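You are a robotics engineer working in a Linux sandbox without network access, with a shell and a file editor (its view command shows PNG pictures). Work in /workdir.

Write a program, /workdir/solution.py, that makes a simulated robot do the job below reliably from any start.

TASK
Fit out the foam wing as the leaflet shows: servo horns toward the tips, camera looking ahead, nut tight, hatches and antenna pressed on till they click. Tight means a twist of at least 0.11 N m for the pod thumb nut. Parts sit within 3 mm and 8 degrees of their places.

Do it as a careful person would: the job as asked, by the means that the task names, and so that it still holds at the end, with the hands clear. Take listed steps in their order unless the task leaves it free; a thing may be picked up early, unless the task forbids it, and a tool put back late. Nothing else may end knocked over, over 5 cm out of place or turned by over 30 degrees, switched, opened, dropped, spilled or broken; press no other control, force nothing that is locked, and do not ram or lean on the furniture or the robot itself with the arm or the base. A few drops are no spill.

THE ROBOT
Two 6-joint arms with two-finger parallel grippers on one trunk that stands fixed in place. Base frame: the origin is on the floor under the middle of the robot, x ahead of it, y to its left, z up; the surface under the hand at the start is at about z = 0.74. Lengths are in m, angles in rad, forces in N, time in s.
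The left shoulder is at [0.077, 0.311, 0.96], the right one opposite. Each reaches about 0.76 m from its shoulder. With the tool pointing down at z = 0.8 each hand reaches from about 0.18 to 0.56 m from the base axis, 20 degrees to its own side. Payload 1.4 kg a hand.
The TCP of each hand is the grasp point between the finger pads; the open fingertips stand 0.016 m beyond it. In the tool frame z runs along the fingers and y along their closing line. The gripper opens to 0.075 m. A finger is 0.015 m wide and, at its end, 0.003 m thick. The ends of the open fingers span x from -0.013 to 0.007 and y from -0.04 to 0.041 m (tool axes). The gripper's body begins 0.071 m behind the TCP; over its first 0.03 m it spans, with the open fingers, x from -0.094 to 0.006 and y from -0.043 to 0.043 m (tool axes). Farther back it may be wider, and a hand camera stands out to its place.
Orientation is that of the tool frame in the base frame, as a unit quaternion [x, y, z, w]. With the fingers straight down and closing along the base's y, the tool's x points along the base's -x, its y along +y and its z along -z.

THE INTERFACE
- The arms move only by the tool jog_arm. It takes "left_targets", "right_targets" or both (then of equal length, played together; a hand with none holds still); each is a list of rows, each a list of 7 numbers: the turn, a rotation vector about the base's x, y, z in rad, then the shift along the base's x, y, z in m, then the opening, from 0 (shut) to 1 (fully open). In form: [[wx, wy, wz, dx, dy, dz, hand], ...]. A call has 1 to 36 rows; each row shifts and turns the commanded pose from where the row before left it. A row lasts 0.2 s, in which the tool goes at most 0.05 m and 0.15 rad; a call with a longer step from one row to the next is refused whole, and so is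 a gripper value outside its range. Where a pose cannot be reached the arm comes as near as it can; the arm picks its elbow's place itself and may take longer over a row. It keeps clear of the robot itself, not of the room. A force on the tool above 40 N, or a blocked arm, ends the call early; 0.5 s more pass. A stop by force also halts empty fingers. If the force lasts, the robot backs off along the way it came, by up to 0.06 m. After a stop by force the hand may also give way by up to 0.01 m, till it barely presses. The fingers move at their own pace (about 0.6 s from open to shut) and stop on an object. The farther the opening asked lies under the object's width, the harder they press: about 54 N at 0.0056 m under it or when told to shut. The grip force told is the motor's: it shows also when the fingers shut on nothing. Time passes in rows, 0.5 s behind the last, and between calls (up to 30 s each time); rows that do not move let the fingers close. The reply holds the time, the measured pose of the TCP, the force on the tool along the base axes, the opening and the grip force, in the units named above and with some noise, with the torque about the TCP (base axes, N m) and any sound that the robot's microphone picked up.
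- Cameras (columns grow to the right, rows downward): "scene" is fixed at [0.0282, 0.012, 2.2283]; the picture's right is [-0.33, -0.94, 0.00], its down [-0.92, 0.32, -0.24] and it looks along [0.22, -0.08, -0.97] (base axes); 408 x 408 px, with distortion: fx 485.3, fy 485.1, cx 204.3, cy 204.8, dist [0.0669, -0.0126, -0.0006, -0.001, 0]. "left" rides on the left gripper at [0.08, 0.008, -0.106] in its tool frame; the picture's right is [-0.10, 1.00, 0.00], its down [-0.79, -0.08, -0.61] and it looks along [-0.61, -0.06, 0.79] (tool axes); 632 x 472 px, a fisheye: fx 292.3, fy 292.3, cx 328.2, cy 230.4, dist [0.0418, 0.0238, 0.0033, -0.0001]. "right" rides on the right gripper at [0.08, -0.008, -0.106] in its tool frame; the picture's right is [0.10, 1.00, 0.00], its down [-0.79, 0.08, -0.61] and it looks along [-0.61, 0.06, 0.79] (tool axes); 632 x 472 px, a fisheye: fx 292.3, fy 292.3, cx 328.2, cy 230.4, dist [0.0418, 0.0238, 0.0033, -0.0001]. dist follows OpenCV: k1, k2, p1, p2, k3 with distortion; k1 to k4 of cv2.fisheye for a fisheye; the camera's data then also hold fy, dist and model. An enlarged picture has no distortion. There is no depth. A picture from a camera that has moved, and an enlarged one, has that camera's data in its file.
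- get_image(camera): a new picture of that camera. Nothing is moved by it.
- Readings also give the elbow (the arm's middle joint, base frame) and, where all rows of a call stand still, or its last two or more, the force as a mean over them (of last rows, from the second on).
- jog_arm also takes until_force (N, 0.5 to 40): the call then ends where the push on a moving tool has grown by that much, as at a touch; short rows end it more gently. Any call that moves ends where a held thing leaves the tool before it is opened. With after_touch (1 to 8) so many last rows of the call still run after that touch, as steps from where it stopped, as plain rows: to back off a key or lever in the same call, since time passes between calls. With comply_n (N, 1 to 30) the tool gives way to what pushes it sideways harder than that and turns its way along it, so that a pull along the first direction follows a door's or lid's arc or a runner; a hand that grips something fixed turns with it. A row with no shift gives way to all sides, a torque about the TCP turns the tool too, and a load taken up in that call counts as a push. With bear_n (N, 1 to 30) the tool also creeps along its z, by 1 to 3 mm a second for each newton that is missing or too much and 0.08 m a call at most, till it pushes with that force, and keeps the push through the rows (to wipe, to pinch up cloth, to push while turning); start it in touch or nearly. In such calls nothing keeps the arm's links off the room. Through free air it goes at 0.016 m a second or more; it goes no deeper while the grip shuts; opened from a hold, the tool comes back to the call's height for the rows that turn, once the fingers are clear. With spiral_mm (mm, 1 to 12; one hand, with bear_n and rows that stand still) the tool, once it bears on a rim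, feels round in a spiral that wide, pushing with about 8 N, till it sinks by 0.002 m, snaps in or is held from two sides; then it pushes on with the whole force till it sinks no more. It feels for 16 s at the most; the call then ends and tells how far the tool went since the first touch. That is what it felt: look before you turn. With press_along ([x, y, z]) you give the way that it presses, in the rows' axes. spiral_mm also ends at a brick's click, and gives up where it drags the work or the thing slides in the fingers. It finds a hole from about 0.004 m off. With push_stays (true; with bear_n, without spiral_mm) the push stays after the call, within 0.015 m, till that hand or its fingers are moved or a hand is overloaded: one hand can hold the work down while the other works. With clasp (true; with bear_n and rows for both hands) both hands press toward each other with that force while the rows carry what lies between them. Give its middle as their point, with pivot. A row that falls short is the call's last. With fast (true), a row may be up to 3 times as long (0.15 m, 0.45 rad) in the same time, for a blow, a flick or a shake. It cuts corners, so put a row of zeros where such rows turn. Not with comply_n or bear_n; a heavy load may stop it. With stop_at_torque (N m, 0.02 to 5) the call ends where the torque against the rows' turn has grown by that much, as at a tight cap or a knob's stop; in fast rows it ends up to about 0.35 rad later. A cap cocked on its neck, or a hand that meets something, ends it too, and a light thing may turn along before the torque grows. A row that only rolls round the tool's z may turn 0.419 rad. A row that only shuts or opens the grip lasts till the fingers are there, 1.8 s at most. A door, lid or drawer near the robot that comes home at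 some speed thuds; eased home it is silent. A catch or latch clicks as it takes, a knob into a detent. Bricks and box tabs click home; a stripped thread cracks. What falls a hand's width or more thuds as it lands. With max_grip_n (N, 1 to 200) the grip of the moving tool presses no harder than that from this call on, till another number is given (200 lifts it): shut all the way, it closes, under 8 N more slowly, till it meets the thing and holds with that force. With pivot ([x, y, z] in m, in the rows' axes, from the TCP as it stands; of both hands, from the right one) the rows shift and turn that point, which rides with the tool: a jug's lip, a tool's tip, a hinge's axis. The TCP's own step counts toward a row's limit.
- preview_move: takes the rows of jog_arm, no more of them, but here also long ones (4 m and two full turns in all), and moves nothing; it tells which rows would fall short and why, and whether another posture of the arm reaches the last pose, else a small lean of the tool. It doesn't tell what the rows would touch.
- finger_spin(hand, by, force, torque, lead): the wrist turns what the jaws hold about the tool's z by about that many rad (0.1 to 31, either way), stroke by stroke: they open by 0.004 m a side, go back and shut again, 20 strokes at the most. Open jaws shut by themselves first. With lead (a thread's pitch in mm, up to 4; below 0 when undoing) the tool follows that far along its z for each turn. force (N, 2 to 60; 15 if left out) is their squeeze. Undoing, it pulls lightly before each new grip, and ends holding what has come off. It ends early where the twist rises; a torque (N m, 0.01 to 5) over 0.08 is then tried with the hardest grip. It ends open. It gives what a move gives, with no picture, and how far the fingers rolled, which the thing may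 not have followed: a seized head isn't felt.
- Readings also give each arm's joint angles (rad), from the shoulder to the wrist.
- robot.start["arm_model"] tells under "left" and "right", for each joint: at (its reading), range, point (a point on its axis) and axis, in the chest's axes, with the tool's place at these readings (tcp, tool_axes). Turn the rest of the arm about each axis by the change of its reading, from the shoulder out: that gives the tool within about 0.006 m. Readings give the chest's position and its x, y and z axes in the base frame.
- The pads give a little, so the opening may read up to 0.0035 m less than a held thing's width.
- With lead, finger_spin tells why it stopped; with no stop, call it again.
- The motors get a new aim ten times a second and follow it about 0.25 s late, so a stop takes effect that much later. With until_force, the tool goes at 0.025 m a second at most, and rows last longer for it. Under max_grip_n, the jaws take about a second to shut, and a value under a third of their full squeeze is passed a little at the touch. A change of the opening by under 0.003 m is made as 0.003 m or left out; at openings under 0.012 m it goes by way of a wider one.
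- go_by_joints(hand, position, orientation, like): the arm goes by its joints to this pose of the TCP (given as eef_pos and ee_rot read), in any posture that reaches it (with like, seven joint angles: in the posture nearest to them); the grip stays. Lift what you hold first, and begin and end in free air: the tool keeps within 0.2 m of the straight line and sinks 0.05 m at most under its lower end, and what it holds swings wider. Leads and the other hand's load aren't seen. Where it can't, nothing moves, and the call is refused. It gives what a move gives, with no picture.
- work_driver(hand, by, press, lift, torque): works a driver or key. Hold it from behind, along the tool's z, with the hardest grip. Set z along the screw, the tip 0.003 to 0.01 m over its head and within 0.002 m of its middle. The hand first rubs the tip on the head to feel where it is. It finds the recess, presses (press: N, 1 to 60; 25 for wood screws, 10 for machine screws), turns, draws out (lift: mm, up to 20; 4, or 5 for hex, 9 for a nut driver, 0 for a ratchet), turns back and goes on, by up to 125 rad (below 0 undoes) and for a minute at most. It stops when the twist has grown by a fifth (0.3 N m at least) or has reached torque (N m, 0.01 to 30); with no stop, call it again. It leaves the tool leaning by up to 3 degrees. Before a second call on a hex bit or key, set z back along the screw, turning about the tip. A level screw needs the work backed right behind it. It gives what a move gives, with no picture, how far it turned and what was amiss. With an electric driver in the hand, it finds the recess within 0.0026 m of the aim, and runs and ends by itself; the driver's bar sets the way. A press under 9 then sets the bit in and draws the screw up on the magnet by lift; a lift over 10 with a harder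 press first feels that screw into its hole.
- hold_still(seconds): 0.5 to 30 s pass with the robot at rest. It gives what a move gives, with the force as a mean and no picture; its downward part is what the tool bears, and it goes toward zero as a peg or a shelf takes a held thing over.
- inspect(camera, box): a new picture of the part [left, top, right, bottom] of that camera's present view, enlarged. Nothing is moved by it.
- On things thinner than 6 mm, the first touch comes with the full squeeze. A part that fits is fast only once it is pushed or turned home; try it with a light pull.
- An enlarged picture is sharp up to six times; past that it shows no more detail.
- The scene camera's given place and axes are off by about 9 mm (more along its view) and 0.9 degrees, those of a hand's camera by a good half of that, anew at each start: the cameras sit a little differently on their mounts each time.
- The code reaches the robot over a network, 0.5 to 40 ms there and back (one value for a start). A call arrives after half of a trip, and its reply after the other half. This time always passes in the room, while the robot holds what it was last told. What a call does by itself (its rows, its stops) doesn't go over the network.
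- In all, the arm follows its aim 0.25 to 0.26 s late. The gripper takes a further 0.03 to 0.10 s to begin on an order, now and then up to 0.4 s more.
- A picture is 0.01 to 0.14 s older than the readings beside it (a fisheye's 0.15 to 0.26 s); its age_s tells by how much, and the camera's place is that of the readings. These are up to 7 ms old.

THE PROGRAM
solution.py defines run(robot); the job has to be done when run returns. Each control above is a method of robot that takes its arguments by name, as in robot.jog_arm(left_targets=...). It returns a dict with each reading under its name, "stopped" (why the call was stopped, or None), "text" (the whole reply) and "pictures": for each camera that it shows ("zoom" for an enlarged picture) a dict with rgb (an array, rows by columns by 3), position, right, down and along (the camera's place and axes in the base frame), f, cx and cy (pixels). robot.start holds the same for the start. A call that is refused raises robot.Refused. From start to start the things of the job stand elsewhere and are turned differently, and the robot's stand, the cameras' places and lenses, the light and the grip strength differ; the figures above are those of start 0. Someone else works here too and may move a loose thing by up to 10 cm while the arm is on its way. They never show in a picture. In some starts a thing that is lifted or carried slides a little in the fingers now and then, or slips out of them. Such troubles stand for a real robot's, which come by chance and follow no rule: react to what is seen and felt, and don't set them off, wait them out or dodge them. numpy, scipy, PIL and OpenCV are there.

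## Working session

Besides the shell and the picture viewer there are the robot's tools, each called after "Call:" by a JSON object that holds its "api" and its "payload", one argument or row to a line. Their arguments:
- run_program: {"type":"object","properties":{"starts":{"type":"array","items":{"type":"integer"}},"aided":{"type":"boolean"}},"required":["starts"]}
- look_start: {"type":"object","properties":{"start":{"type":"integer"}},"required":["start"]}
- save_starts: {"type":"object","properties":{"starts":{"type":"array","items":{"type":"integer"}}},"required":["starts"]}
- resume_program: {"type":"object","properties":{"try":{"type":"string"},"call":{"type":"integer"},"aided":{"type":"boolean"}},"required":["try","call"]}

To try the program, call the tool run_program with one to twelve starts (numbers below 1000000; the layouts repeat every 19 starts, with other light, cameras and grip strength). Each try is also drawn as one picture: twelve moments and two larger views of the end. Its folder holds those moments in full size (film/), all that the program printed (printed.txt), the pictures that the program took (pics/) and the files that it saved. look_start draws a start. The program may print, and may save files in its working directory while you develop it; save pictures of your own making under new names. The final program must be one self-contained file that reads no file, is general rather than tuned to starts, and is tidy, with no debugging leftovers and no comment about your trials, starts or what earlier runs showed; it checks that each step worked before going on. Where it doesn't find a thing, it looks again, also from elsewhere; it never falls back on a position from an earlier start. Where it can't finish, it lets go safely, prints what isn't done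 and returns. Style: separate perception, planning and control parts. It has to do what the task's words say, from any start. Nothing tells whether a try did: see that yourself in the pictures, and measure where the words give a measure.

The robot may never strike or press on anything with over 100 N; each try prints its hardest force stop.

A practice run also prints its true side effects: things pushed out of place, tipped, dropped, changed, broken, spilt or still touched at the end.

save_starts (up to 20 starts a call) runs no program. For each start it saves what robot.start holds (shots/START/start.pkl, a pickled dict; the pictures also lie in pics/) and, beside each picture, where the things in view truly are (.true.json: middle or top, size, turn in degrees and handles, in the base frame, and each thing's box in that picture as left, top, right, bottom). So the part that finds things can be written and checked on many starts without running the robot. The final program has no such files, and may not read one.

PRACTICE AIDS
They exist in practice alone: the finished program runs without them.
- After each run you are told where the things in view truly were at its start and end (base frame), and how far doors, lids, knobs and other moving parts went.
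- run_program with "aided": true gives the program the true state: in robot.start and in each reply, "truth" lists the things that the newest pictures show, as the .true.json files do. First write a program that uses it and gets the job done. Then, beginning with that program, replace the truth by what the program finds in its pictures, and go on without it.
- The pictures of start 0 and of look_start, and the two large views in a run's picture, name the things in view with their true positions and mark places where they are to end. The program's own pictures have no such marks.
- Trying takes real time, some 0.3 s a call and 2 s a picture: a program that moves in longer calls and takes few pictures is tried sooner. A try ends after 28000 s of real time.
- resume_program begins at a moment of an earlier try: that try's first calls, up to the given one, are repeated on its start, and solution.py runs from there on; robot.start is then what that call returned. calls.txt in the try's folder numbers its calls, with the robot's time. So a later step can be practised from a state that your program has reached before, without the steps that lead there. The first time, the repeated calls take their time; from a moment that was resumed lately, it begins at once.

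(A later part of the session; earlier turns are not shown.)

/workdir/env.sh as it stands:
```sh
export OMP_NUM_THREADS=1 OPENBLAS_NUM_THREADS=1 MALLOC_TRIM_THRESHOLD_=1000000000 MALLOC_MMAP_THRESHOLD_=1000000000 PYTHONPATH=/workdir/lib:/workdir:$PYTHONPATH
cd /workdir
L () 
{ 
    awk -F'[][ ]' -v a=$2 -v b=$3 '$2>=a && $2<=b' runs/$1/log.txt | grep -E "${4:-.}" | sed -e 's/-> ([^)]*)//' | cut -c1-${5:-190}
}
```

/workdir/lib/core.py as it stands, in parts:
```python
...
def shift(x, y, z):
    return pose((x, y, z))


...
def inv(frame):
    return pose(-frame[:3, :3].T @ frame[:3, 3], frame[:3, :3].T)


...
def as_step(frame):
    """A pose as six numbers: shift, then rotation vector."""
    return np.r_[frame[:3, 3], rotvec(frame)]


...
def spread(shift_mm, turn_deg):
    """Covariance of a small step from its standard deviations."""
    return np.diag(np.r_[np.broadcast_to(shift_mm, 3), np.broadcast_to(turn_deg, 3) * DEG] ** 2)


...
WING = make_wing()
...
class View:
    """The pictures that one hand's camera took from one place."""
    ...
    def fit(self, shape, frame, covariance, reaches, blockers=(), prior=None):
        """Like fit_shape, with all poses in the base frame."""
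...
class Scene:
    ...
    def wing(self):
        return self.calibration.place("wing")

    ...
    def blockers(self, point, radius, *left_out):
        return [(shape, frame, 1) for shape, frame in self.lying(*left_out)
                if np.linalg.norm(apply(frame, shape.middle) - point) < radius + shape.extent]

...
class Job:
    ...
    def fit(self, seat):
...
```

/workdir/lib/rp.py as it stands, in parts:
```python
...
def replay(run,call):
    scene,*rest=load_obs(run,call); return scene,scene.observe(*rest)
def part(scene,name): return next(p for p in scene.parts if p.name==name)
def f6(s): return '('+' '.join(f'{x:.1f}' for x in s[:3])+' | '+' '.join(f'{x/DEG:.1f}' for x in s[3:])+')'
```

```bash
cd /workdir; cat src/f_calibration.py; cat lib/rp.py; grep -n "def touch" -A62 src/i_plan.py
```

```text
# ======================================================================================
# Perception: where the hands, the wing and the trays truly are
# ======================================================================================

HANDS = ("left", "right")
SIDE = {"left": 1, "right": -1}
WANDER = spread(1.0, 0.2)       # the part of a tool's error that no joint offset explains


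class Calibration:
    """A Kalman filter over each arm's joint offsets, the lean of its camera and the wander of its
    tool, and over the places of the things that lie flat on the table."""

    def __init__(self, kinematics, mounts, things):
        self.kinematics, self.mounts = kinematics, mounts      # a mount is the camera's pose in the tool's frame
        self.slot = {hand: 15 * number for number, hand in enumerate(HANDS)}
        self.slot.update({name: 30 + 3 * number for number, name in enumerate(things)})
        self.state = np.zeros(30 + 3 * len(things))
        arm = np.r_[(np.array([1.0, 1.3, 1.6, 2.2, 1.6, 2.7, 0.25, 0.25, 0.25]) * DEG) ** 2, np.diag(WANDER)]
        self.covariance = np.diag(np.r_[arm, arm, np.zeros(3 * len(things))])
        self.known, self.last_read = set(), {}

    def tool(self, hand, read):
        """The true pose of a tool that is read at `read`; this may be a stack of poses."""
        offsets, _, wander = np.split(self.state[self.slot[hand]:][:15], (6, 9))
        kinematics = self.kinematics[hand]
        angles = kinematics.angles(read)
        result = kinematics.tool(angles + offsets) @ np.linalg.inv(kinematics.tool(angles)) @ read
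        result[..., :3, :3] = turn(wander[3:])[:3, :3] @ result[..., :3, :3]
        result[..., :3, 3] += wander[:3]
        return result

    def reading(self, hand, tool):
        """The reading at which a tool truly has this pose."""
        read = tool
        for _ in range(5):
            read = read @ np.linalg.inv(self.tool(hand, read)) @ tool
        return read

    def margin(self, hand, tool):
        """How far, in rad, the joints are from their limits when the tool truly has this pose."""
        angles = self.kinematics[hand].angles(tool)
        return np.minimum(*(self.kinematics[hand].margin(angles - share * self.state[self.slot[hand]:][:6]) for share in (0, 1)))

    def mount(self, hand):
        return shift(0, 0, TIP) @ turn(self.state[self.slot[hand] + 6:][:3]) @ shift(0, 0, -TIP) @ self.mounts[hand]

    def camera(self, hand, read):
        return self.tool(hand, read) @ self.mount(hand)

    def place(self, name):
        x, y, angle = self.state[self.slot[name]:][:3]
        return shift(x, y, TABLE) @ turn(Z, angle)

    def put(self, name, frame):
        """Takes a rough pose for a thing and forgets what was known of it."""
        span = slice(self.slot[name], self.slot[name] + 3)
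        self.state[span] = (*frame[:2, 3], heading(frame))
        self.covariance[span], self.covariance[:, span] = 0, 0
        self.loosen(name, 30, 8)
        self.known.add(name)

    def loosen(self, name, millimetres, degrees):
        span = slice(self.slot[name], self.slot[name] + 3)
        self.covariance[span, span] += np.diag([millimetres, millimetres, degrees * DEG]) ** 2

    def shake(self, hand):
        """A tool that presses on something bends away by more than its motors read."""
        span = slice(self.slot[hand] + 9, self.slot[hand] + 15)
        self.covariance[span, span] += 4 * WANDER

    def travel(self, hand, read):
        """The farther a tool goes, the less is left of its former wander."""
        distance, angle = gap(self.last_read.get(hand, read), read)
        self.last_read[hand], kept = read, 0.9 * math.exp(-distance / 150 - angle)
        span = slice(self.slot[hand] + 9, self.slot[hand] + 15)
        self.state[span] *= kept
        self.covariance[span] *= kept
        self.covariance[:, span] *= kept
        self.covariance[span, span] += (1 - kept ** 2) * WANDER

    def sensitivity(self, hand, read, frame, name=None):
        """How the state moves the pose in which a thing at `frame` is seen, in that thing's axes."""
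        rows = np.zeros((6, len(self.state)))
        rows[:, self.slot[hand]:self.slot[hand] + 15] = -adjoint(inv(frame)) @ np.hstack([
            self.kinematics[hand].screws(read), adjoint(read @ shift(0, 0, TIP))[:, 3:], adjoint(shift(*read[:3, 3]))])
        if name:
            rows[:, self.slot[name]:self.slot[name] + 3] = adjoint(inv(pose(rotation=frame[:3, :3])))[:, (0, 1, 5)]
        return rows

    def doubt(self, hand, read, frame, name=None):
        rows = self.sensitivity(hand, read, frame, name)
        return rows @ self.covariance @ rows.T

    def learn(self, hand, read, name, seen, information):
        """Takes in that a thing was seen at the pose `seen` in the camera's frame."""
        noise = np.linalg.inv(information + np.linalg.inv(spread(100, 30))) + spread(0.05, 0.02)
        miss = as_step(inv(self.place(name)) @ self.camera(hand, read) @ seen)
        for millimetres, degrees in ((5, 1.5), (15, 5), (60, 20)):
            if miss @ np.linalg.solve(self.doubt(hand, read, self.place(name), name) + noise, miss) > 22:
                self.loosen(name, millimetres, degrees)
                self.shake(hand)
        before = self.state.copy()
        for _ in range(3):
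            rows = self.sensitivity(hand, read, self.place(name), name)
            miss = as_step(inv(self.place(name)) @ self.camera(hand, read) @ seen)
            gain = self.covariance @ rows.T @ np.linalg.inv(rows @ self.covariance @ rows.T + noise)
            self.state = before + gain @ (miss + rows @ (self.state - before))
        self.covariance -= gain @ rows @ self.covariance
        self.covariance = (self.covariance + self.covariance.T) / 2


def fit_mount(pictures, nominal, opening):
    """The camera's true pose in the tool's frame, from where the fingers show in its pictures."""
    covariance = adjoint(nominal) @ spread((3, 3.5, 7), 0.3) @ adjoint(nominal).T
    tries = [fit_shape(pictures, fingers(opening), shift(*offset) @ inv(nominal), covariance, (5, 3, 1.5, 1), prior=inv(nominal))
             for offset in [(0, 0, 0), (0, 0, 9), (0, 0, -9), (5, 0, 0), (-5, 0, 0), (0, 6, 0), (0, -6, 0)]]
    best = max(tries, key=lambda fit: fit.support)
    return inv(best.frame), best.support


def foam_balance(view, wing):
    """Gains for red, green and blue that make the wing's foam a neutral, light grey."""
    x, y = np.meshgrid(np.linspace(0.15, 0.65, 12), np.linspace(-150, 150, 40))
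    x = leading_edge(np.abs(y)) * (1 - x) + trailing_edge(np.abs(y)) * x
    colours, shown = view.colours(apply(wing, np.stack([x, y, wing_top(x, y)], -1)))
    foam = np.median(colours[shown], 0)
    return foam.mean() / foam * (165 / foam.mean()) ** 0.7


"""offline replay of an observation"""
from cal import *
import core
def load_obs(run,call):
    a,b=run.split('_'); scene,hand,shots,opening,others=pickle.load(open(f'/workdir/runs/{a}_start{b}/obs/{call:04d}.pkl','rb'))
    for s in shots: s['rgb']=np.ascontiguousarray(cv2.imdecode(s['rgb'],1)[...,::-1])
    for p in scene.parts:
        if p.seat: p.seat=next(s for s in SEATS if s.name==p.seat.name)
    return scene,hand,shots,opening,others
def replay(run,call):
    scene,*rest=load_obs(run,call); return scene,scene.observe(*rest)
def part(scene,name): return next(p for p in scene.parts if p.name==name)
def f6(s): return '('+' '.join(f'{x:.1f}' for x in s[:3])+' | '+' '.join(f'{x/DEG:.1f}' for x in s[3:])+')'
310:    def touch(self, points, hands=HANDS, others=()):
311-        """A hand and a pose of its tool, as upright as can be, whose shut fingertips lie on one of the points."""
312-        obstacles, others, best = self.obstacles(), Obstacles(others), (np.inf, None, None)
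313-        turns = list(itertools.product((0, 10, 20, 30, 45), range(-90, 91, 30)))
314-        for hand, point in itertools.product(hands, points):
315-            kinematics = self.calibration.kinematics[hand]
316-            tools = np.array([shift(*point) @ self.facing(hand, point) @ turn(Y, -tilt * DEG) @ turn(Z, roll * DEG) @ TIP_DOWN
317-                              for tilt, roll in turns])
318-            margin = self.calibration.margin(hand, raised(tools, RAISES[[0, -1]])).min(-1)
319-            room = obstacles.room_for_arm(kinematics, shift(0, 0, 9) @ tools, 0, 7)
320-            distance = others.room_for_arm(kinematics, shift(0, 0, 30) @ tools, 0, 40)
321-            costs = np.array([(tilt / 15) ** 2 + abs(roll) / 150 for tilt, roll in turns]) + 40 * np.maximum(0.3 - margin, 0) ** 2
322-            costs = np.where((margin > LEAST_MARGIN) & (room > 2) & (distance > 12), costs + (7 - room) / 3 + (40 - distance) / 15, np.inf)
323-            best = min(best, (costs.min(), hand, tools[costs.argmin()]), key=lambda choice: choice[0])
324-        return best[1:]
325-
326-    def facing(self, hand, point):
327-        """The turn that takes x to the direction from an arm's base to a point."""
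328-        return turn(Z, math.atan2(*(point - self.calibration.kinematics[hand].base)[1::-1]))
329-
330-    def rolls(self, hand, tool, way, opening):
331-        """The poses of a tool rolled round the stud, as far as it can go one way; 1 is the way that tightens."""
332-        axis = self.scene.wing @ shift(STUD_X, 0, 0)
333-        tools = np.array([axis @ turn(Z, -way * angle * DEG) @ inv(axis) @ tool for angle in range(0, 221, 5)])
334-        obstacles = self.obstacles(*[part for part in self.scene.parts if part.name == "nut"])
335-        room = obstacles.room_for_arm(self.calibration.kinematics[hand], shift(0, 0, 4) @ tools, opening, 4)
336-        free = (self.calibration.margin(hand, tools) > 0.16) & (room > 2)
337-        return tools[:max(np.argmin(np.r_[free, False]), 1)]
338-
339-    def stroke(self, hand, height):
340-        """The poses through which a hand turns the nut, which stands at a height over its seat, in one go."""
341-        point = apply(self.scene.wing @ NUT_SEAT.frame, (0, 0, max(height, 0.8) + 4.5))
342-        tools = [shift(*point) @ self.facing(hand, point) @ turn(Y, -lean * DEG) @ TIP_DOWN for lean in (15, 24, 33)]
343-        strokes = [np.array([*self.rolls(hand, tool, -1, 20)[:0:-1], *self.rolls(hand, tool, 1, 20)]) for tool in tools]
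344-        return max(strokes, key=lambda stroke: min(len(stroke), 32))
345-
346-    def steadying(self, hand, other, stroke):
347-        """A pose in which a hand holds the wing down, clear of the other hand's stroke."""
348-        swept = sum((arm_obstacles(self.calibration.kinematics[other], tool, 26) for tool in [*stroke[::5], stroke[-1]]), [])
349-        spots = [(x, SIDE[hand] * y, wing_top(x, y)) for x, y in ((36, 172), (15, 140), (-8, 112), (-55, 48))]
350-        return self.touch(apply(self.scene.wing, spots), [hand], swept)[1]
351-
352-    def wing_goal(self):
353-        """Where the wing is to be slid so that all its seats are in reach; None if they are."""
354-        wing, base = self.scene.wing, self.calibration.kinematics["right"].base
355-        farthest = np.clip(base[0] + math.sqrt(max(490 ** 2 - (wing[1, 3] - base[1]) ** 2, 0)) - STUD_X, 345, 400)
356-        if 312 < wing[0, 3] < farthest and abs(heading(wing)) < 14 * DEG:
357-            return None
358-        middle = np.mean([frame[1, 3] for _, frame in self.scene.trays()]) if len(self.scene.trays()) == 2 else wing[1, 3]
359-        return shift(np.clip(wing[0, 3], 332, max(farthest - 25, 332)), np.clip(wing[1, 3], middle - 12, middle + 12), TABLE)
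360-
361-    def wing_carry(self, goal):
362-        """How a hand takes the wing by its fuselage and draws it to a pose."""
363-        ends = (-93, 88) if goal[0, 3] < self.scene.wing[0, 3] else (88, -93)
364-        families = [Grasps(np.array([shift(x, 0, 13) @ turn(Y, lean * DEG) @ turn(Z, flip) @ TIP_DOWN for x in ends]),
365-                           np.array([0, 2.0]), FUSELAGE_WIDTH) for lean in range(-45, 46, 15) for flip in (0, np.pi)]
366-        return cheapest(best_carry(*[Site(self.calibration, hand, [np.eye(4)], families, wing, self.obstacles(wing=wing), True)
367-                                     for wing in (self.scene.wing, goal)]) for hand in HANDS)
368-
369-    def route(self, hand, start, goal, opening, others):
370-        """Poses that lead a hand and its load from start to goal clear of everything, or None."""
371-        kinematics, part = self.calibration.kinematics[hand], self.scene.load(hand)
372-        obstacles, load = self.obstacles().plus(others), part and (part.kind.shape, part.frame)
```

```bash
cd /workdir; source env.sh; ls runs/026_start13/pics | tail -4; cat > t8.py <<'E'
from rp import *
import sys
for a in sys.argv[1:]:
    run,calls=a.split(':')
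    for c in calls.split(','):
        scene,view=replay(run,int(c)); nut=part(scene,'nut')
        out=[]
        for pics in (view.pictures,view.pictures[:1],view.pictures[1:]):
            v=View(pics,view.camera,view.blockers)
            f=v.fit(WING,scene.wing,spread(8,3),(6,3,1.5,1),scene.blockers(scene.wing[:3,3],300))
            out.append('%s %.2f/%d'%(f6(as_step(inv(scene.wing@shift(108,0,30))@f.frame@shift(108,0,30))),f.support,f.seen))
        print(run,c,*out)
E
python3 t8.py 026_0:110,118,125,137,146,329 026_13:192,199,206,246,294
```

```text
436_right.json
436_right.png
437_zoom.json
437_zoom.png
026_0 110 (0.0 -0.0 -0.0 | 0.0 0.0 -0.0) 0.77/2098 (-0.0 -0.2 -0.1 | 0.0 -0.2 -0.0) 0.81/177 (-0.0 -0.0 -0.2 | -0.0 0.1 0.0) 0.77/2101
026_0 118 (-0.0 0.1 -0.0 | -0.0 0.0 0.0) 0.65/2221 (-0.7 1.0 -2.0 | 1.5 -0.5 -0.2) 0.75/179 (0.1 0.1 -0.0 | -0.1 0.0 0.0) 0.66/2223
026_0 125 (-0.0 0.1 -0.0 | 0.0 -0.0 -0.0) 0.61/2149 (-0.1 0.8 -1.6 | 2.1 -0.4 -0.1) 0.66/209 (0.0 0.1 -0.0 | -0.0 -0.0 -0.0) 0.61/2149
026_0 137 (-0.0 0.0 -0.0 | -0.0 0.0 -0.0) 0.75/2458 (-0.7 0.4 -0.8 | 0.3 -0.4 -0.1) 0.82/216 (0.2 -0.1 -0.1 | 0.0 0.1 -0.0) 0.75/2460
026_0 146 (-0.2 -0.0 -0.3 | 0.1 0.1 -0.1) 0.66/2218 (-1.0 0.7 -2.0 | 1.4 -0.4 -0.2) 0.76/185 (-0.2 -0.0 -0.4 | 0.0 0.1 -0.0) 0.68/2220
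026_0 329 (-0.0 -0.0 0.1 | -0.0 -0.1 0.0) 0.67/1636 (-0.2 -0.4 -1.0 | 0.4 0.7 -0.2) 0.80/265 (0.4 -0.8 0.3 | -0.1 0.1 -0.0) 0.69/1633
026_13 192 (-0.0 -0.0 0.0 | 0.0 -0.0 -0.0) 0.70/2420 (-0.2 -0.1 -0.9 | 1.1 -0.4 -0.3) 0.71/151 (0.0 0.2 0.2 | -0.1 -0.1 0.0) 0.71/2418
026_13 199 (0.0 0.0 0.1 | -0.0 -0.1 0.0) 0.64/2270 (-1.0 -0.2 -2.5 | 2.4 -0.9 -0.4) 0.64/169 (-0.1 -0.2 -0.2 | 0.0 0.1 -0.0) 0.65/2273
026_13 206 (-0.0 0.0 0.1 | -0.0 -0.1 0.0) 0.64/2270 (-0.9 -0.3 -2.6 | 2.4 -0.8 -0.4) 0.66/167 (-0.1 -0.2 -0.1 | 0.0 0.0 -0.0) 0.65/2275
026_13 246 (0.0 0.0 0.0 | -0.0 -0.0 0.0) 0.64/2230 (-0.1 -0.5 -2.1 | 1.9 -0.1 -0.3) 0.57/163 (-0.0 -0.1 -0.1 | 0.0 0.0 -0.0) 0.65/2230
026_13 294 (-0.0 0.0 -0.0 | -0.0 -0.0 0.0) 0.64/2235 (-0.7 -0.2 -2.7 | 2.2 -0.2 -0.3) 0.67/204 (-0.1 -0.1 -0.2 | 0.0 0.1 -0.0) 0.65/2232
```

```bash
cd /workdir; source env.sh; L 026_start13 183 216 . 170; ls runs/026_start13/film
```

```text
[183 308s] look R wing (-10.4 9.6 -1.4 | 0.1 -0.5 1.4)
[183 308s] SEAT thumb nut True out 3.9 0.54 (-0.0 0.0 3.9 | -0.0 -0.1 0.0) not in truth
[184 314s] L 14r (-169.7 455.2 158.0)  F (-0.4 -1.2 -0.4) w0.0    
[185 316s] R 1r (10.2 -14.9 -35.7)  F (-0.6 0.2 -0.5) w26.0    
[186 320s] L 14r (176.3 -464.4 -159.6)  F (-0.5 0.5 -0.3) w0.0    
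[187 321s] L 4r (3.6 -0.5 -18.8)  F (0.0 -0.2 0.2) w0.0    
[188 322s] L 2r (-0.6 0.7 -5.2)  F (-0.3 -0.6 0.7) w0.0    
[189 323s] L 1r (-2.2 -0.1 -4.4)  F (0.4 0.8 0.4) w0.0    
[190 325s] L 8r (0.0 0.0 0.0)  F (-1.3 0.9 2.5) w0.0   {'bear_n': 6, 'push_stays': True} 
[192 325s] look R wing (0.1 0.5 1.4 | -0.0 0.5 0.2)
[192 325s] SEAT thumb nut True out 3.5 0.53 (0.1 0.1 3.5 | -0.0 -0.0 -0.0) not in truth
[193 329s] R 6r (-2.9 -0.6 -16.1)  F (-0.2 -0.1 -0.3) w26.0    
[194 330s] R 1r (0.0 0.0 0.0)  F (0.0 -1.5 3.6) w16.8    
[195 336s] R 26r (1.2 9.8 0.3)  F (0.5 -0.8 0.6) w16.1 Tz 0.03  {'stop_at_torque': 0.3} 
[196 337s] R 1r (0.0 0.0 0.0)  F (-0.1 0.2 -0.4) w26.0    
[197 343s] R 26r (-4.4 -7.3 7.2)  F (1.1 0.5 0.3) w26.0    
[199 343s] look R wing (0.5 0.2 0.4 | 0.1 0.7 0.0)
[199 343s] SEAT thumb nut True out 1.9 0.51 (-0.0 -0.1 1.9 | 0.0 0.1 0.0) not in truth
[200 346s] R 3r (3.4 -2.3 -7.0)  F (0.6 0.8 0.2) w26.0    
[201 347s] R 1r (0.0 0.0 0.0)  F (1.4 0.8 2.1) w17.1    
[202 353s] R 26r (0.7 10.0 0.4)  F (1.0 -1.5 -0.3) w17.1 Tz 0.04  {'stop_at_torque': 0.3} 
[203 354s] R 1r (0.0 0.0 0.0)  F (0.2 -0.5 -0.2) w26.1    
[204 359s] R 26r (-3.1 -8.1 7.3)  F (-0.9 -0.2 0.5) w26.1    
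[206 359s] look R wing (-1.1 1.9 -0.1 | 0.0 0.1 0.5)
[206 359s] SEAT thumb nut True out 1.3 0.51 (-0.0 -0.1 1.3 | 0.1 0.1 -0.0) not in truth
[207 363s] R 4r (3.9 -3.7 -8.8)  F (-0.1 0.1 0.6) w26.1    
[208 364s] R 1r (0.0 0.0 0.0)  F (0.1 0.6 1.5) w16.1    
[208 364s] ===== nut 1.3 real 803s cpu 119s mem 273
[209 372s] R 36r (-3.9 5.1 1.1)  F (1.2 0.5 0.1) w16.1 Tz 0.02  {'stop_at_torque': 0.15} 
[210 380s] R 36r (5.5 2.9 -0.7)  F (1.6 -0.9 2.4) w16.1 Tz 0.00  {'stop_at_torque': 0.15} 
[211 380s] R 1r (0.0 0.0 0.0)  F (-0.7 0.2 0.7) w26.0    
[212 386s] R 26r (-6.3 -3.0 7.4)  F (1.0 0.7 0.3) w26.0    
[214 386s] look R wing (-0.0 0.1 0.3 | 0.0 0.0 -0.0)
[214 386s] SEAT thumb nut True out 0.9 0.52 (0.0 -0.1 0.9 | 0.0 0.1 -0.0) not in truth
[215 390s] R 4r (4.2 -5.3 -9.2)  F (-0.1 -0.1 -0.4) w26.0    
[216 390s] R 1r (0.0 0.0 0.0)  F (0.2 -0.2 0.5) w17.1    
[216 390s] ===== nut 0.9 real 895s cpu 121s mem 273
00_0s.png
01_44s.png
02_82s.png
03_116s.png
04_148s.png
05_188s.png
06_251s.png
07_314s.png
08_406s.png
09_513s.png
10_678s.png
11_833s.png
```

```bash
cd /workdir; sed -n 1,309p src/i_plan.py
```

```text
# ======================================================================================
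# Planning: grasps, ways to bring a part to its seat, routes and viewpoints
# ======================================================================================

RAISES = np.array([0, 4, 9, 16, 26, 40.0])      # heights over a grasp at which the hand must be free
LEAST_ROOM = 1.2
CRUISE_ROOM = 25.0
LEAST_MARGIN = 0.07
TIP_DOWN = DOWNWARD @ shift(0, 0, -TIP)         # an upright tool with its fingertips at the origin
CORNER_DEPTH = 4.0      # how much deeper than its middle a part's lowest corner goes into a pocket


@dataclass
class Grasps:
    """Poses of the tool in a part's frame that share their orientation, each with a cost."""
    tools: np.ndarray
    costs: np.ndarray
    width: float


def grasps_toward(kind, grip, closing, approach):
    """Grasps of a pair of faces from one direction, at several places and depths."""
    rotation = np.array([np.cross(closing, approach), closing, approach]).T
    size = np.array(grip.high, float) - grip.low
    narrow = np.sort(np.delete(size, grip.axis))[0]
    spans = [[low + length / 2] if axis == grip.axis else np.arange(low + 0.25, low + length, 0.5)
             for axis, (low, length) in enumerate(zip(grip.low, size))]
    face = np.stack(np.meshgrid(*spans), -1).reshape(-1, 3) @ rotation
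    sections, spare = np.array(FINGER_SECTIONS)[::-1].T, max(np.ptp(face[:, 0]) - 11, 0) / 2
    tools, costs = [], []
    for aside in np.linspace(-spare, spare, 2 * min(math.ceil(spare / 4), 3) + 1) + face[:, 0].mean():
        x = face[:, 0] - aside - 1
        first = face[np.abs(x + 1) < 4, 2].min()
        for bite in (3, 4.5, 6, 8, 11, 15):
            z = face[:, 2] - first - bite + TIP
            held = face[(z < TIP) & (z > -5) & (x < 5) & (x > np.interp(z, sections[0], sections[1]))]
            depth = min(len(held) / 4 / min(narrow, 12), bite)
            if depth > 2.4:
                lever = rotation @ held.mean(0) - kind.centre
                tools.append(pose(rotation @ (aside + 1, face[0, 1], first + bite - TIP), rotation))
                costs.append(0.6 * (5 / depth) ** 2 + 0.5 * np.linalg.norm(lever) / kind.shape.extent + lever[:2] @ lever[:2] / 15 ** 2)
    free = kind.shape.clearance(carried(np.array(tools), hand_spheres(size[grip.axis] + 1)[:, :3]).reshape(-1, 3))
    free = (free.reshape(len(tools), -1) - hand_spheres(0)[:, 3]).min(1) > 0
    order = [number for number in np.argsort(costs) if free[number]]
    return Grasps(np.array(tools)[order], np.array(costs)[order], size[grip.axis]) if order else None


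@functools.lru_cache(maxsize=None)
def grasp_families(name):
    """All grasps of a kind of part, less those that only repeat another one by its symmetry."""
    kind, families = KINDS[name], []
    for grip, sign, angle in itertools.product(kind.grips, (1, -1), np.arange(24) * 15 * DEG):
        closing = sign * np.eye(3)[grip.axis]
        approach = turn(closing, angle)[:3, :3] @ np.roll(closing, 1)
        repeats = any(np.allclose((symmetry @ family.tools[0])[:3, 1:3].T, (closing, approach), atol=0.01)
                      for symmetry in kind.symmetries[1:] for family in families)
        if not repeats and (family := grasps_toward(kind, grip, closing, approach)):
            families.append(family)
    return families


def raised(tools, heights, way=Z):
    """The poses moved along a direction by each of the heights; this adds an axis to the stack."""
    result = np.repeat(tools[..., None, :, :], len(heights), -3)
    result[..., :3, 3] += np.outer(heights, way)
    return result


def way_out(tool):
    """The steepest direction in which open fingers slide off a part."""
    return unit(Z - tool[2, 1] * tool[:3, 1])


@dataclass
class Hold:
    """How a hand takes or leaves a part at one place."""
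    hand: str
    frame: np.ndarray       # the part's pose
    symmetry: np.ndarray    # the turn of the part that the grasp refers to
    grasp: np.ndarray
    width: float
    opening: float
    short: float = 0.0      # how far over its pose the part is let go

    @property
    def tool(self):
        return shift(0, 0, self.short) @ self.frame @ self.symmetry @ self.grasp


@dataclass
class Carry:
    """One way of a part: to a seat, or else to a stop on the table."""
    cost: float = np.inf
    take: Hold = None
    leave: Hold = None
    seat: Seat = None


class Site:
    """Rates the grasps with which a hand can take or leave a part in a given pose."""

    def __init__(self, calibration, hand, symmetries, families, frame, obstacles, taking, seat=None, least_room=LEAST_ROOM):
        self.calibration, self.hand, self.symmetries, self.families = calibration, hand, symmetries, families
        self.frame, self.obstacles, self.taking, self.seat, self.least_room = frame, obstacles, taking, seat, least_room
        self.rated = {}
        frames = frame @ np.array(symmetries)
        self.bounds = self.reach_cost(frames[:, None] @ np.array([family.tools[0] for family in families]), 0.1)
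        self.bound = self.bounds.min(0)

    def reach_cost(self, tools, leniency=0.0):
        margin = self.calibration.margin(self.hand, raised(tools, RAISES[[0, -1]])).min(-1) + leniency
        tilt, skew_grip = np.arccos(np.clip(-tools[..., 2, 2], -1, 1)), np.abs(tools[..., 2, 1])
        cost = 0.8 * (tilt / (45 * DEG)) ** 2 + 40 * np.maximum(0.3 - margin, 0) ** 2 + 2 * skew_grip
        fits = (margin > LEAST_MARGIN * self.least_room / LEAST_ROOM) & (skew_grip < 0.6) & (tilt < 80 * DEG)
        if self.seat:
            lean = -np.sign(tools[..., 2, 0]) * tilt / DEG
            fits &= (lean > self.seat.leans[0]) & (lean < self.seat.leans[1])
        return np.where(fits, cost, np.inf)

    def options(self, width):
        """The (opening, height of letting go, cost) to choose from."""
        if self.taking:
            return [(max(width + 2 * slack, 12), 0, 0) for slack in (4.5, 2.8)]
        spare = self.seat.caught if self.seat else 0
        return [(max(width + 4, 12), short, 0.5 * short / max(spare, 1)) for short in np.linspace(0, spare, 1 + math.ceil(spare / 1.8))]

    def rate(self, number):
        """For each grasp of a family its cost here and the hold that has this cost."""
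        if number not in self.rated:
            family = self.families[number]
            costs, holds = np.full(len(family.tools), np.inf), [None] * len(family.tools)
            for index in np.argsort(self.bounds[:, number])[:8]:
                if self.bounds[index, number] + 0.3 >= costs.min():
                    break
                symmetry = self.symmetries[index]
                for opening, short, extra in self.options(family.width):
                    tools = shift(0, 0, short) @ self.frame @ symmetry @ family.tools
                    cost = self.reach_cost(tools) + extra
                    cost[cost < costs] += self.room_cost(tools[cost < costs], opening, family.width)
                    for better in np.flatnonzero(cost < costs):
                        costs[better] = cost[better]
                        holds[better] = Hold(self.hand, self.frame, symmetry, family.tools[better], family.width, opening, short)
            self.rated[number] = costs, holds
        return self.rated[number]

    def room_cost(self, tools, opening, width):
        if not len(tools):
            return 0
        kinematics = self.calibration.kinematics[self.hand]
        room = self.obstacles.room_for_arm(kinematics, tools, opening, 4)
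        if (free := room > self.least_room).any():
            sweep = raised(tools[free], RAISES[1:], way_out(tools[0]))
            room[free] = np.minimum(room[free], self.obstacles.room_for_arm(kinematics, sweep, opening, 4).min(-1))
        room = np.minimum(room, (opening - width) / 2) if self.taking else room
        return np.where(room > self.least_room, (4 - room) ** 2 / 7, np.inf)

    def least(self, number):
        return (self.rate(number)[0] + self.families[number].costs).min()

    def least_with(self, extras, limit):
        """The least cost here, if it is under a limit, with an extra cost for each family."""
        best = np.inf
        for number in np.argsort(self.bound + extras):
            if self.bound[number] + extras[number] < min(best, limit):
                best = min(best, self.least(number) + extras[number])
        return best


def best_carry(source, target, limit=np.inf):
    """The cheapest carry from one site to another that costs less than `limit`."""
    best = Carry(limit)
    bounds = source.bound + target.bound + [family.costs[0] for family in source.families]
    for number in np.argsort(bounds):
        if bounds[number] >= best.cost:
            break
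        if source.least(number) + target.bound[number] < best.cost:
            (take_costs, takes), (leave_costs, leaves) = source.rate(number), target.rate(number)
            costs = take_costs + leave_costs + source.families[number].costs
            if costs.min() < best.cost:
                best = Carry(costs.min(), takes[costs.argmin()], leaves[costs.argmin()], target.seat)
    return best if best.take else Carry()


def cheapest(carries):
    return min(carries, key=lambda carry: carry.cost, default=Carry())


def way_in(seat, corner):
    """The (offset from the seat, lean) through which a part comes to the mouth of its seat.  Into a
    pocket it dips with one corner, which is then pushed into the pocket's corner; over a slot it is
    swept until one end drops in."""
    half = KINDS[seat.kind].shape.solids[0].high[:2]
    if seat.fit == "pocket":
        dip = np.minimum((CORNER_DEPTH / 2 - corner * np.array(seat.rise) / 2) / (half - 1), 15 * DEG)
        offsets = [(-2 * corner, 9), (-2 * corner, 4), (-2 * corner, 1.5), (2 * corner, 1)]
    elif seat.fit == "slot":
        along = np.array([seat.kind == "fin", seat.kind == "spar"])
        dip, lead = 3 * DEG * along, -corner * np.where(along, 4, 2)
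        offsets = [(lead, 9), (lead, 3), (lead, -0.5), (3 * corner, -3)]
    else:
        dip, offsets = (0, 0), [(np.zeros(2), height) for height in (9, 4, 1.5)]
    lean = np.r_[-corner[1] * dip[1], corner[0] * dip[0], 0]
    return [(np.r_[aside, seat.rim + height], lean) for aside, height in offsets]


class Planner:
    """Chooses hands, grasps, stops and routes for the scene as it is known."""
    DETOUR = 2.5        # what setting a part down on the way costs

    def __init__(self, scene):
        self.scene, self.calibration = scene, scene.calibration

    def obstacles(self, *left_out, wing=None):
        return Obstacles(self.scene.furniture(wing) + self.scene.lying(*left_out, wing=wing))

    def sites(self, part, frame, obstacles, taking, seat=None):
        return [Site(self.calibration, hand, part.kind.symmetries, grasp_families(part.name), frame, obstacles, taking, seat)
                for hand in HANDS]

    def plan(self, part, seat):
        """The first carry of the cheapest way to bring a lying part to its seat."""
        obstacles = self.obstacles(part)
        sources = self.sites(part, self.scene.where(part), obstacles, True)
        targets = self.sites(part, self.scene.wing @ seat.frame, obstacles, False, seat)
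        best = cheapest(map(best_carry, sources, targets))
        if best.cost > 2 * self.DETOUR:
            best = cheapest([best, self.by_way_of_stop(part, seat, sources, targets, best.cost - self.DETOUR)])
        return best

    def still_fits(self, part, hold):
        """A planned hold, moved to where the part has now been seen; None if the fingers have no room there."""
        frame = self.scene.where(part)
        frame = frame @ nearest_symmetry(part.kind, frame, hold.frame)
        moved = Hold(hold.hand, frame, hold.symmetry, hold.grasp, hold.width, hold.opening)
        sweep = raised(moved.tool, RAISES, way_out(moved.tool))
        room = self.obstacles(part).room_for_arm(self.calibration.kinematics[hold.hand], sweep, hold.opening, 4).min()
        distance, angle = gap(frame, hold.frame)
        reached = self.calibration.margin(hold.hand, moved.tool) > LEAST_MARGIN / 2
        return moved if distance < 15 and angle < 12 * DEG and reached and room > LEAST_ROOM / 3 else None

    def leaving(self, part, width, frame, obstacles, seat=None):
        """The (cost, hold) with which a part, as it is now held, can be left in a pose."""
        family = Grasps(inv(part.frame)[None], np.zeros(1), width)
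        costs, holds = Site(self.calibration, part.bearer, part.kind.symmetries, [family], frame, obstacles, False, seat, -0.5).rate(0)
        return costs[0], holds[0]

    def put_aside(self, part, width):
        """A hold with which a part, as it is now held, can be set down somewhere; or None."""
        obstacles = self.obstacles()
        stops = self.table_stops(part, obstacles, 3) + ([] if part.taken_from is None else [(part.taken_from, 0.6)])
        choices = [self.leaving(part, width, frame, obstacles) + (extra,) for frame, extra in stops]
        return min(choices, key=lambda choice: choice[0] + 3 * choice[2], default=(0, None))[1]

    def table_stops(self, part, obstacles, count):
        """Poses in which a part can be set down on the table, each with a cost."""
        kind = part.kind
        stops = [(kind.resting(down, angle * DEG, *spot), 0 if down[2] < -0.99 else 0.5)
                 for spot in self.free_spots(part, obstacles)[:count] for down in kind.rests[part.name == "fin":]
                 for angle in np.arange(0, 360 / (kind.turns if abs(down[2]) > 0.99 else 1), 22.5)]
        return [stop for stop in stops if obstacles.room(apply(stop[0], kind.shape.skin) * (1, 1, 0) + (TABLE + 6) * Z, 0, 5) > 4.9]

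    def free_spots(self, part, obstacles):
        """Places on the table between the things, where both arms reach well."""
        corners = np.vstack([apply(frame, shape.corners) for shape, frame in self.scene.furniture() if shape is not SHELF])
        hull = ConvexHull(corners[corners[:, 2] < TABLE + 30, :2]).equations
        spots = table_grid(TABLE + 0.0, 15).reshape(-1, 3)
        spots = spots[(spots[:, :2] @ hull[:, :2].T + hull[:, 2]).max(1) < 10]
        radius = min(np.linalg.norm((part.kind.shape.corners - part.kind.spot)[:, :2], axis=1).max(), 30) + 12
        rings = np.vstack([circle(0, 0, 6, share * radius, 16) for share in (0.3, 0.65, 1)])
        spots = spots[obstacles.room(spots[:, None] + rings, 0, 5) > 4.9]
        reach = np.max([np.linalg.norm(spots - kinematics.base, axis=1) for kinematics in self.calibration.kinematics.values()], 0)
        chosen = []
        for spot in spots[np.argsort(reach + 3 * np.maximum(270 - spots[:, 0], 0))]:
            if len(chosen) < 8 and all(np.linalg.norm(spot - other) > 55 for other in chosen):
                chosen.append(spot)
        return chosen

    def by_way_of_stop(self, part, seat, sources, targets, limit):
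        """A carry to a stop from which further carries lead to the seat.  A fin, which does not stand
        by itself, can stop in the other fin's socket."""
        obstacles = self.obstacles(part)
        stops = [(frame, extra + 3 * (part.name == "fin"), None) for frame, extra in self.table_stops(part, obstacles, 8)]
        stops += [(self.scene.wing @ other.frame, 0, other) for other in SEATS if other.kind == part.name == "fin"
                  and other is not seat and all(fitted.seat is not other for fitted in self.scene.parts)]
        least = [[np.array([site.least(number) if bound < 6 else np.inf for number, bound in enumerate(site.bound)])
                  for site in ends] for ends in (sources, targets)]
        sites = [self.sites(part, frame, obstacles, False, socket) for frame, _, socket in stops]
        if not sites:
            return Carry()
        reach, extras = np.array([[site.bound for site in pair] for pair in sites]), np.array([stop[1] for stop in stops])
        into, onward = ((reach + ends).min((1, 2)) for ends in least)
        further = np.full(len(stops), np.inf)       # the least cost from a stop by way of more stops
        for _ in range(2):
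            via = (reach + (extras + np.minimum(onward, further))[:, None, None]).min(0) + 2 * self.DETOUR
            further = (reach + via + [family.costs[0] for family in sources[0].families]).min((1, 2))
        bounds, best = into + extras + np.minimum(onward, further), Carry(limit)
        for number in np.argsort(bounds)[:60]:
            if bounds[number] + 0.4 >= best.cost:
                break
            first = cheapest(map(best_carry, sources, sites[number]))
            if first.take:
                again, limit = self.sites(part, stops[number][0], obstacles, True), best.cost - first.cost
                rest = cheapest(best_carry(*ends, limit) for ends in zip(again, targets)).cost
                if further[number] < onward[number]:
                    rest = min(rest, *(site.least_with(costs, limit) for site, costs in zip(again, via)))
                first.cost += extras[number] + rest
                best = cheapest([best, first])
        return Carry(best.cost + self.DETOUR, best.take, best.leave, best.seat) if best.take else Carry()
```

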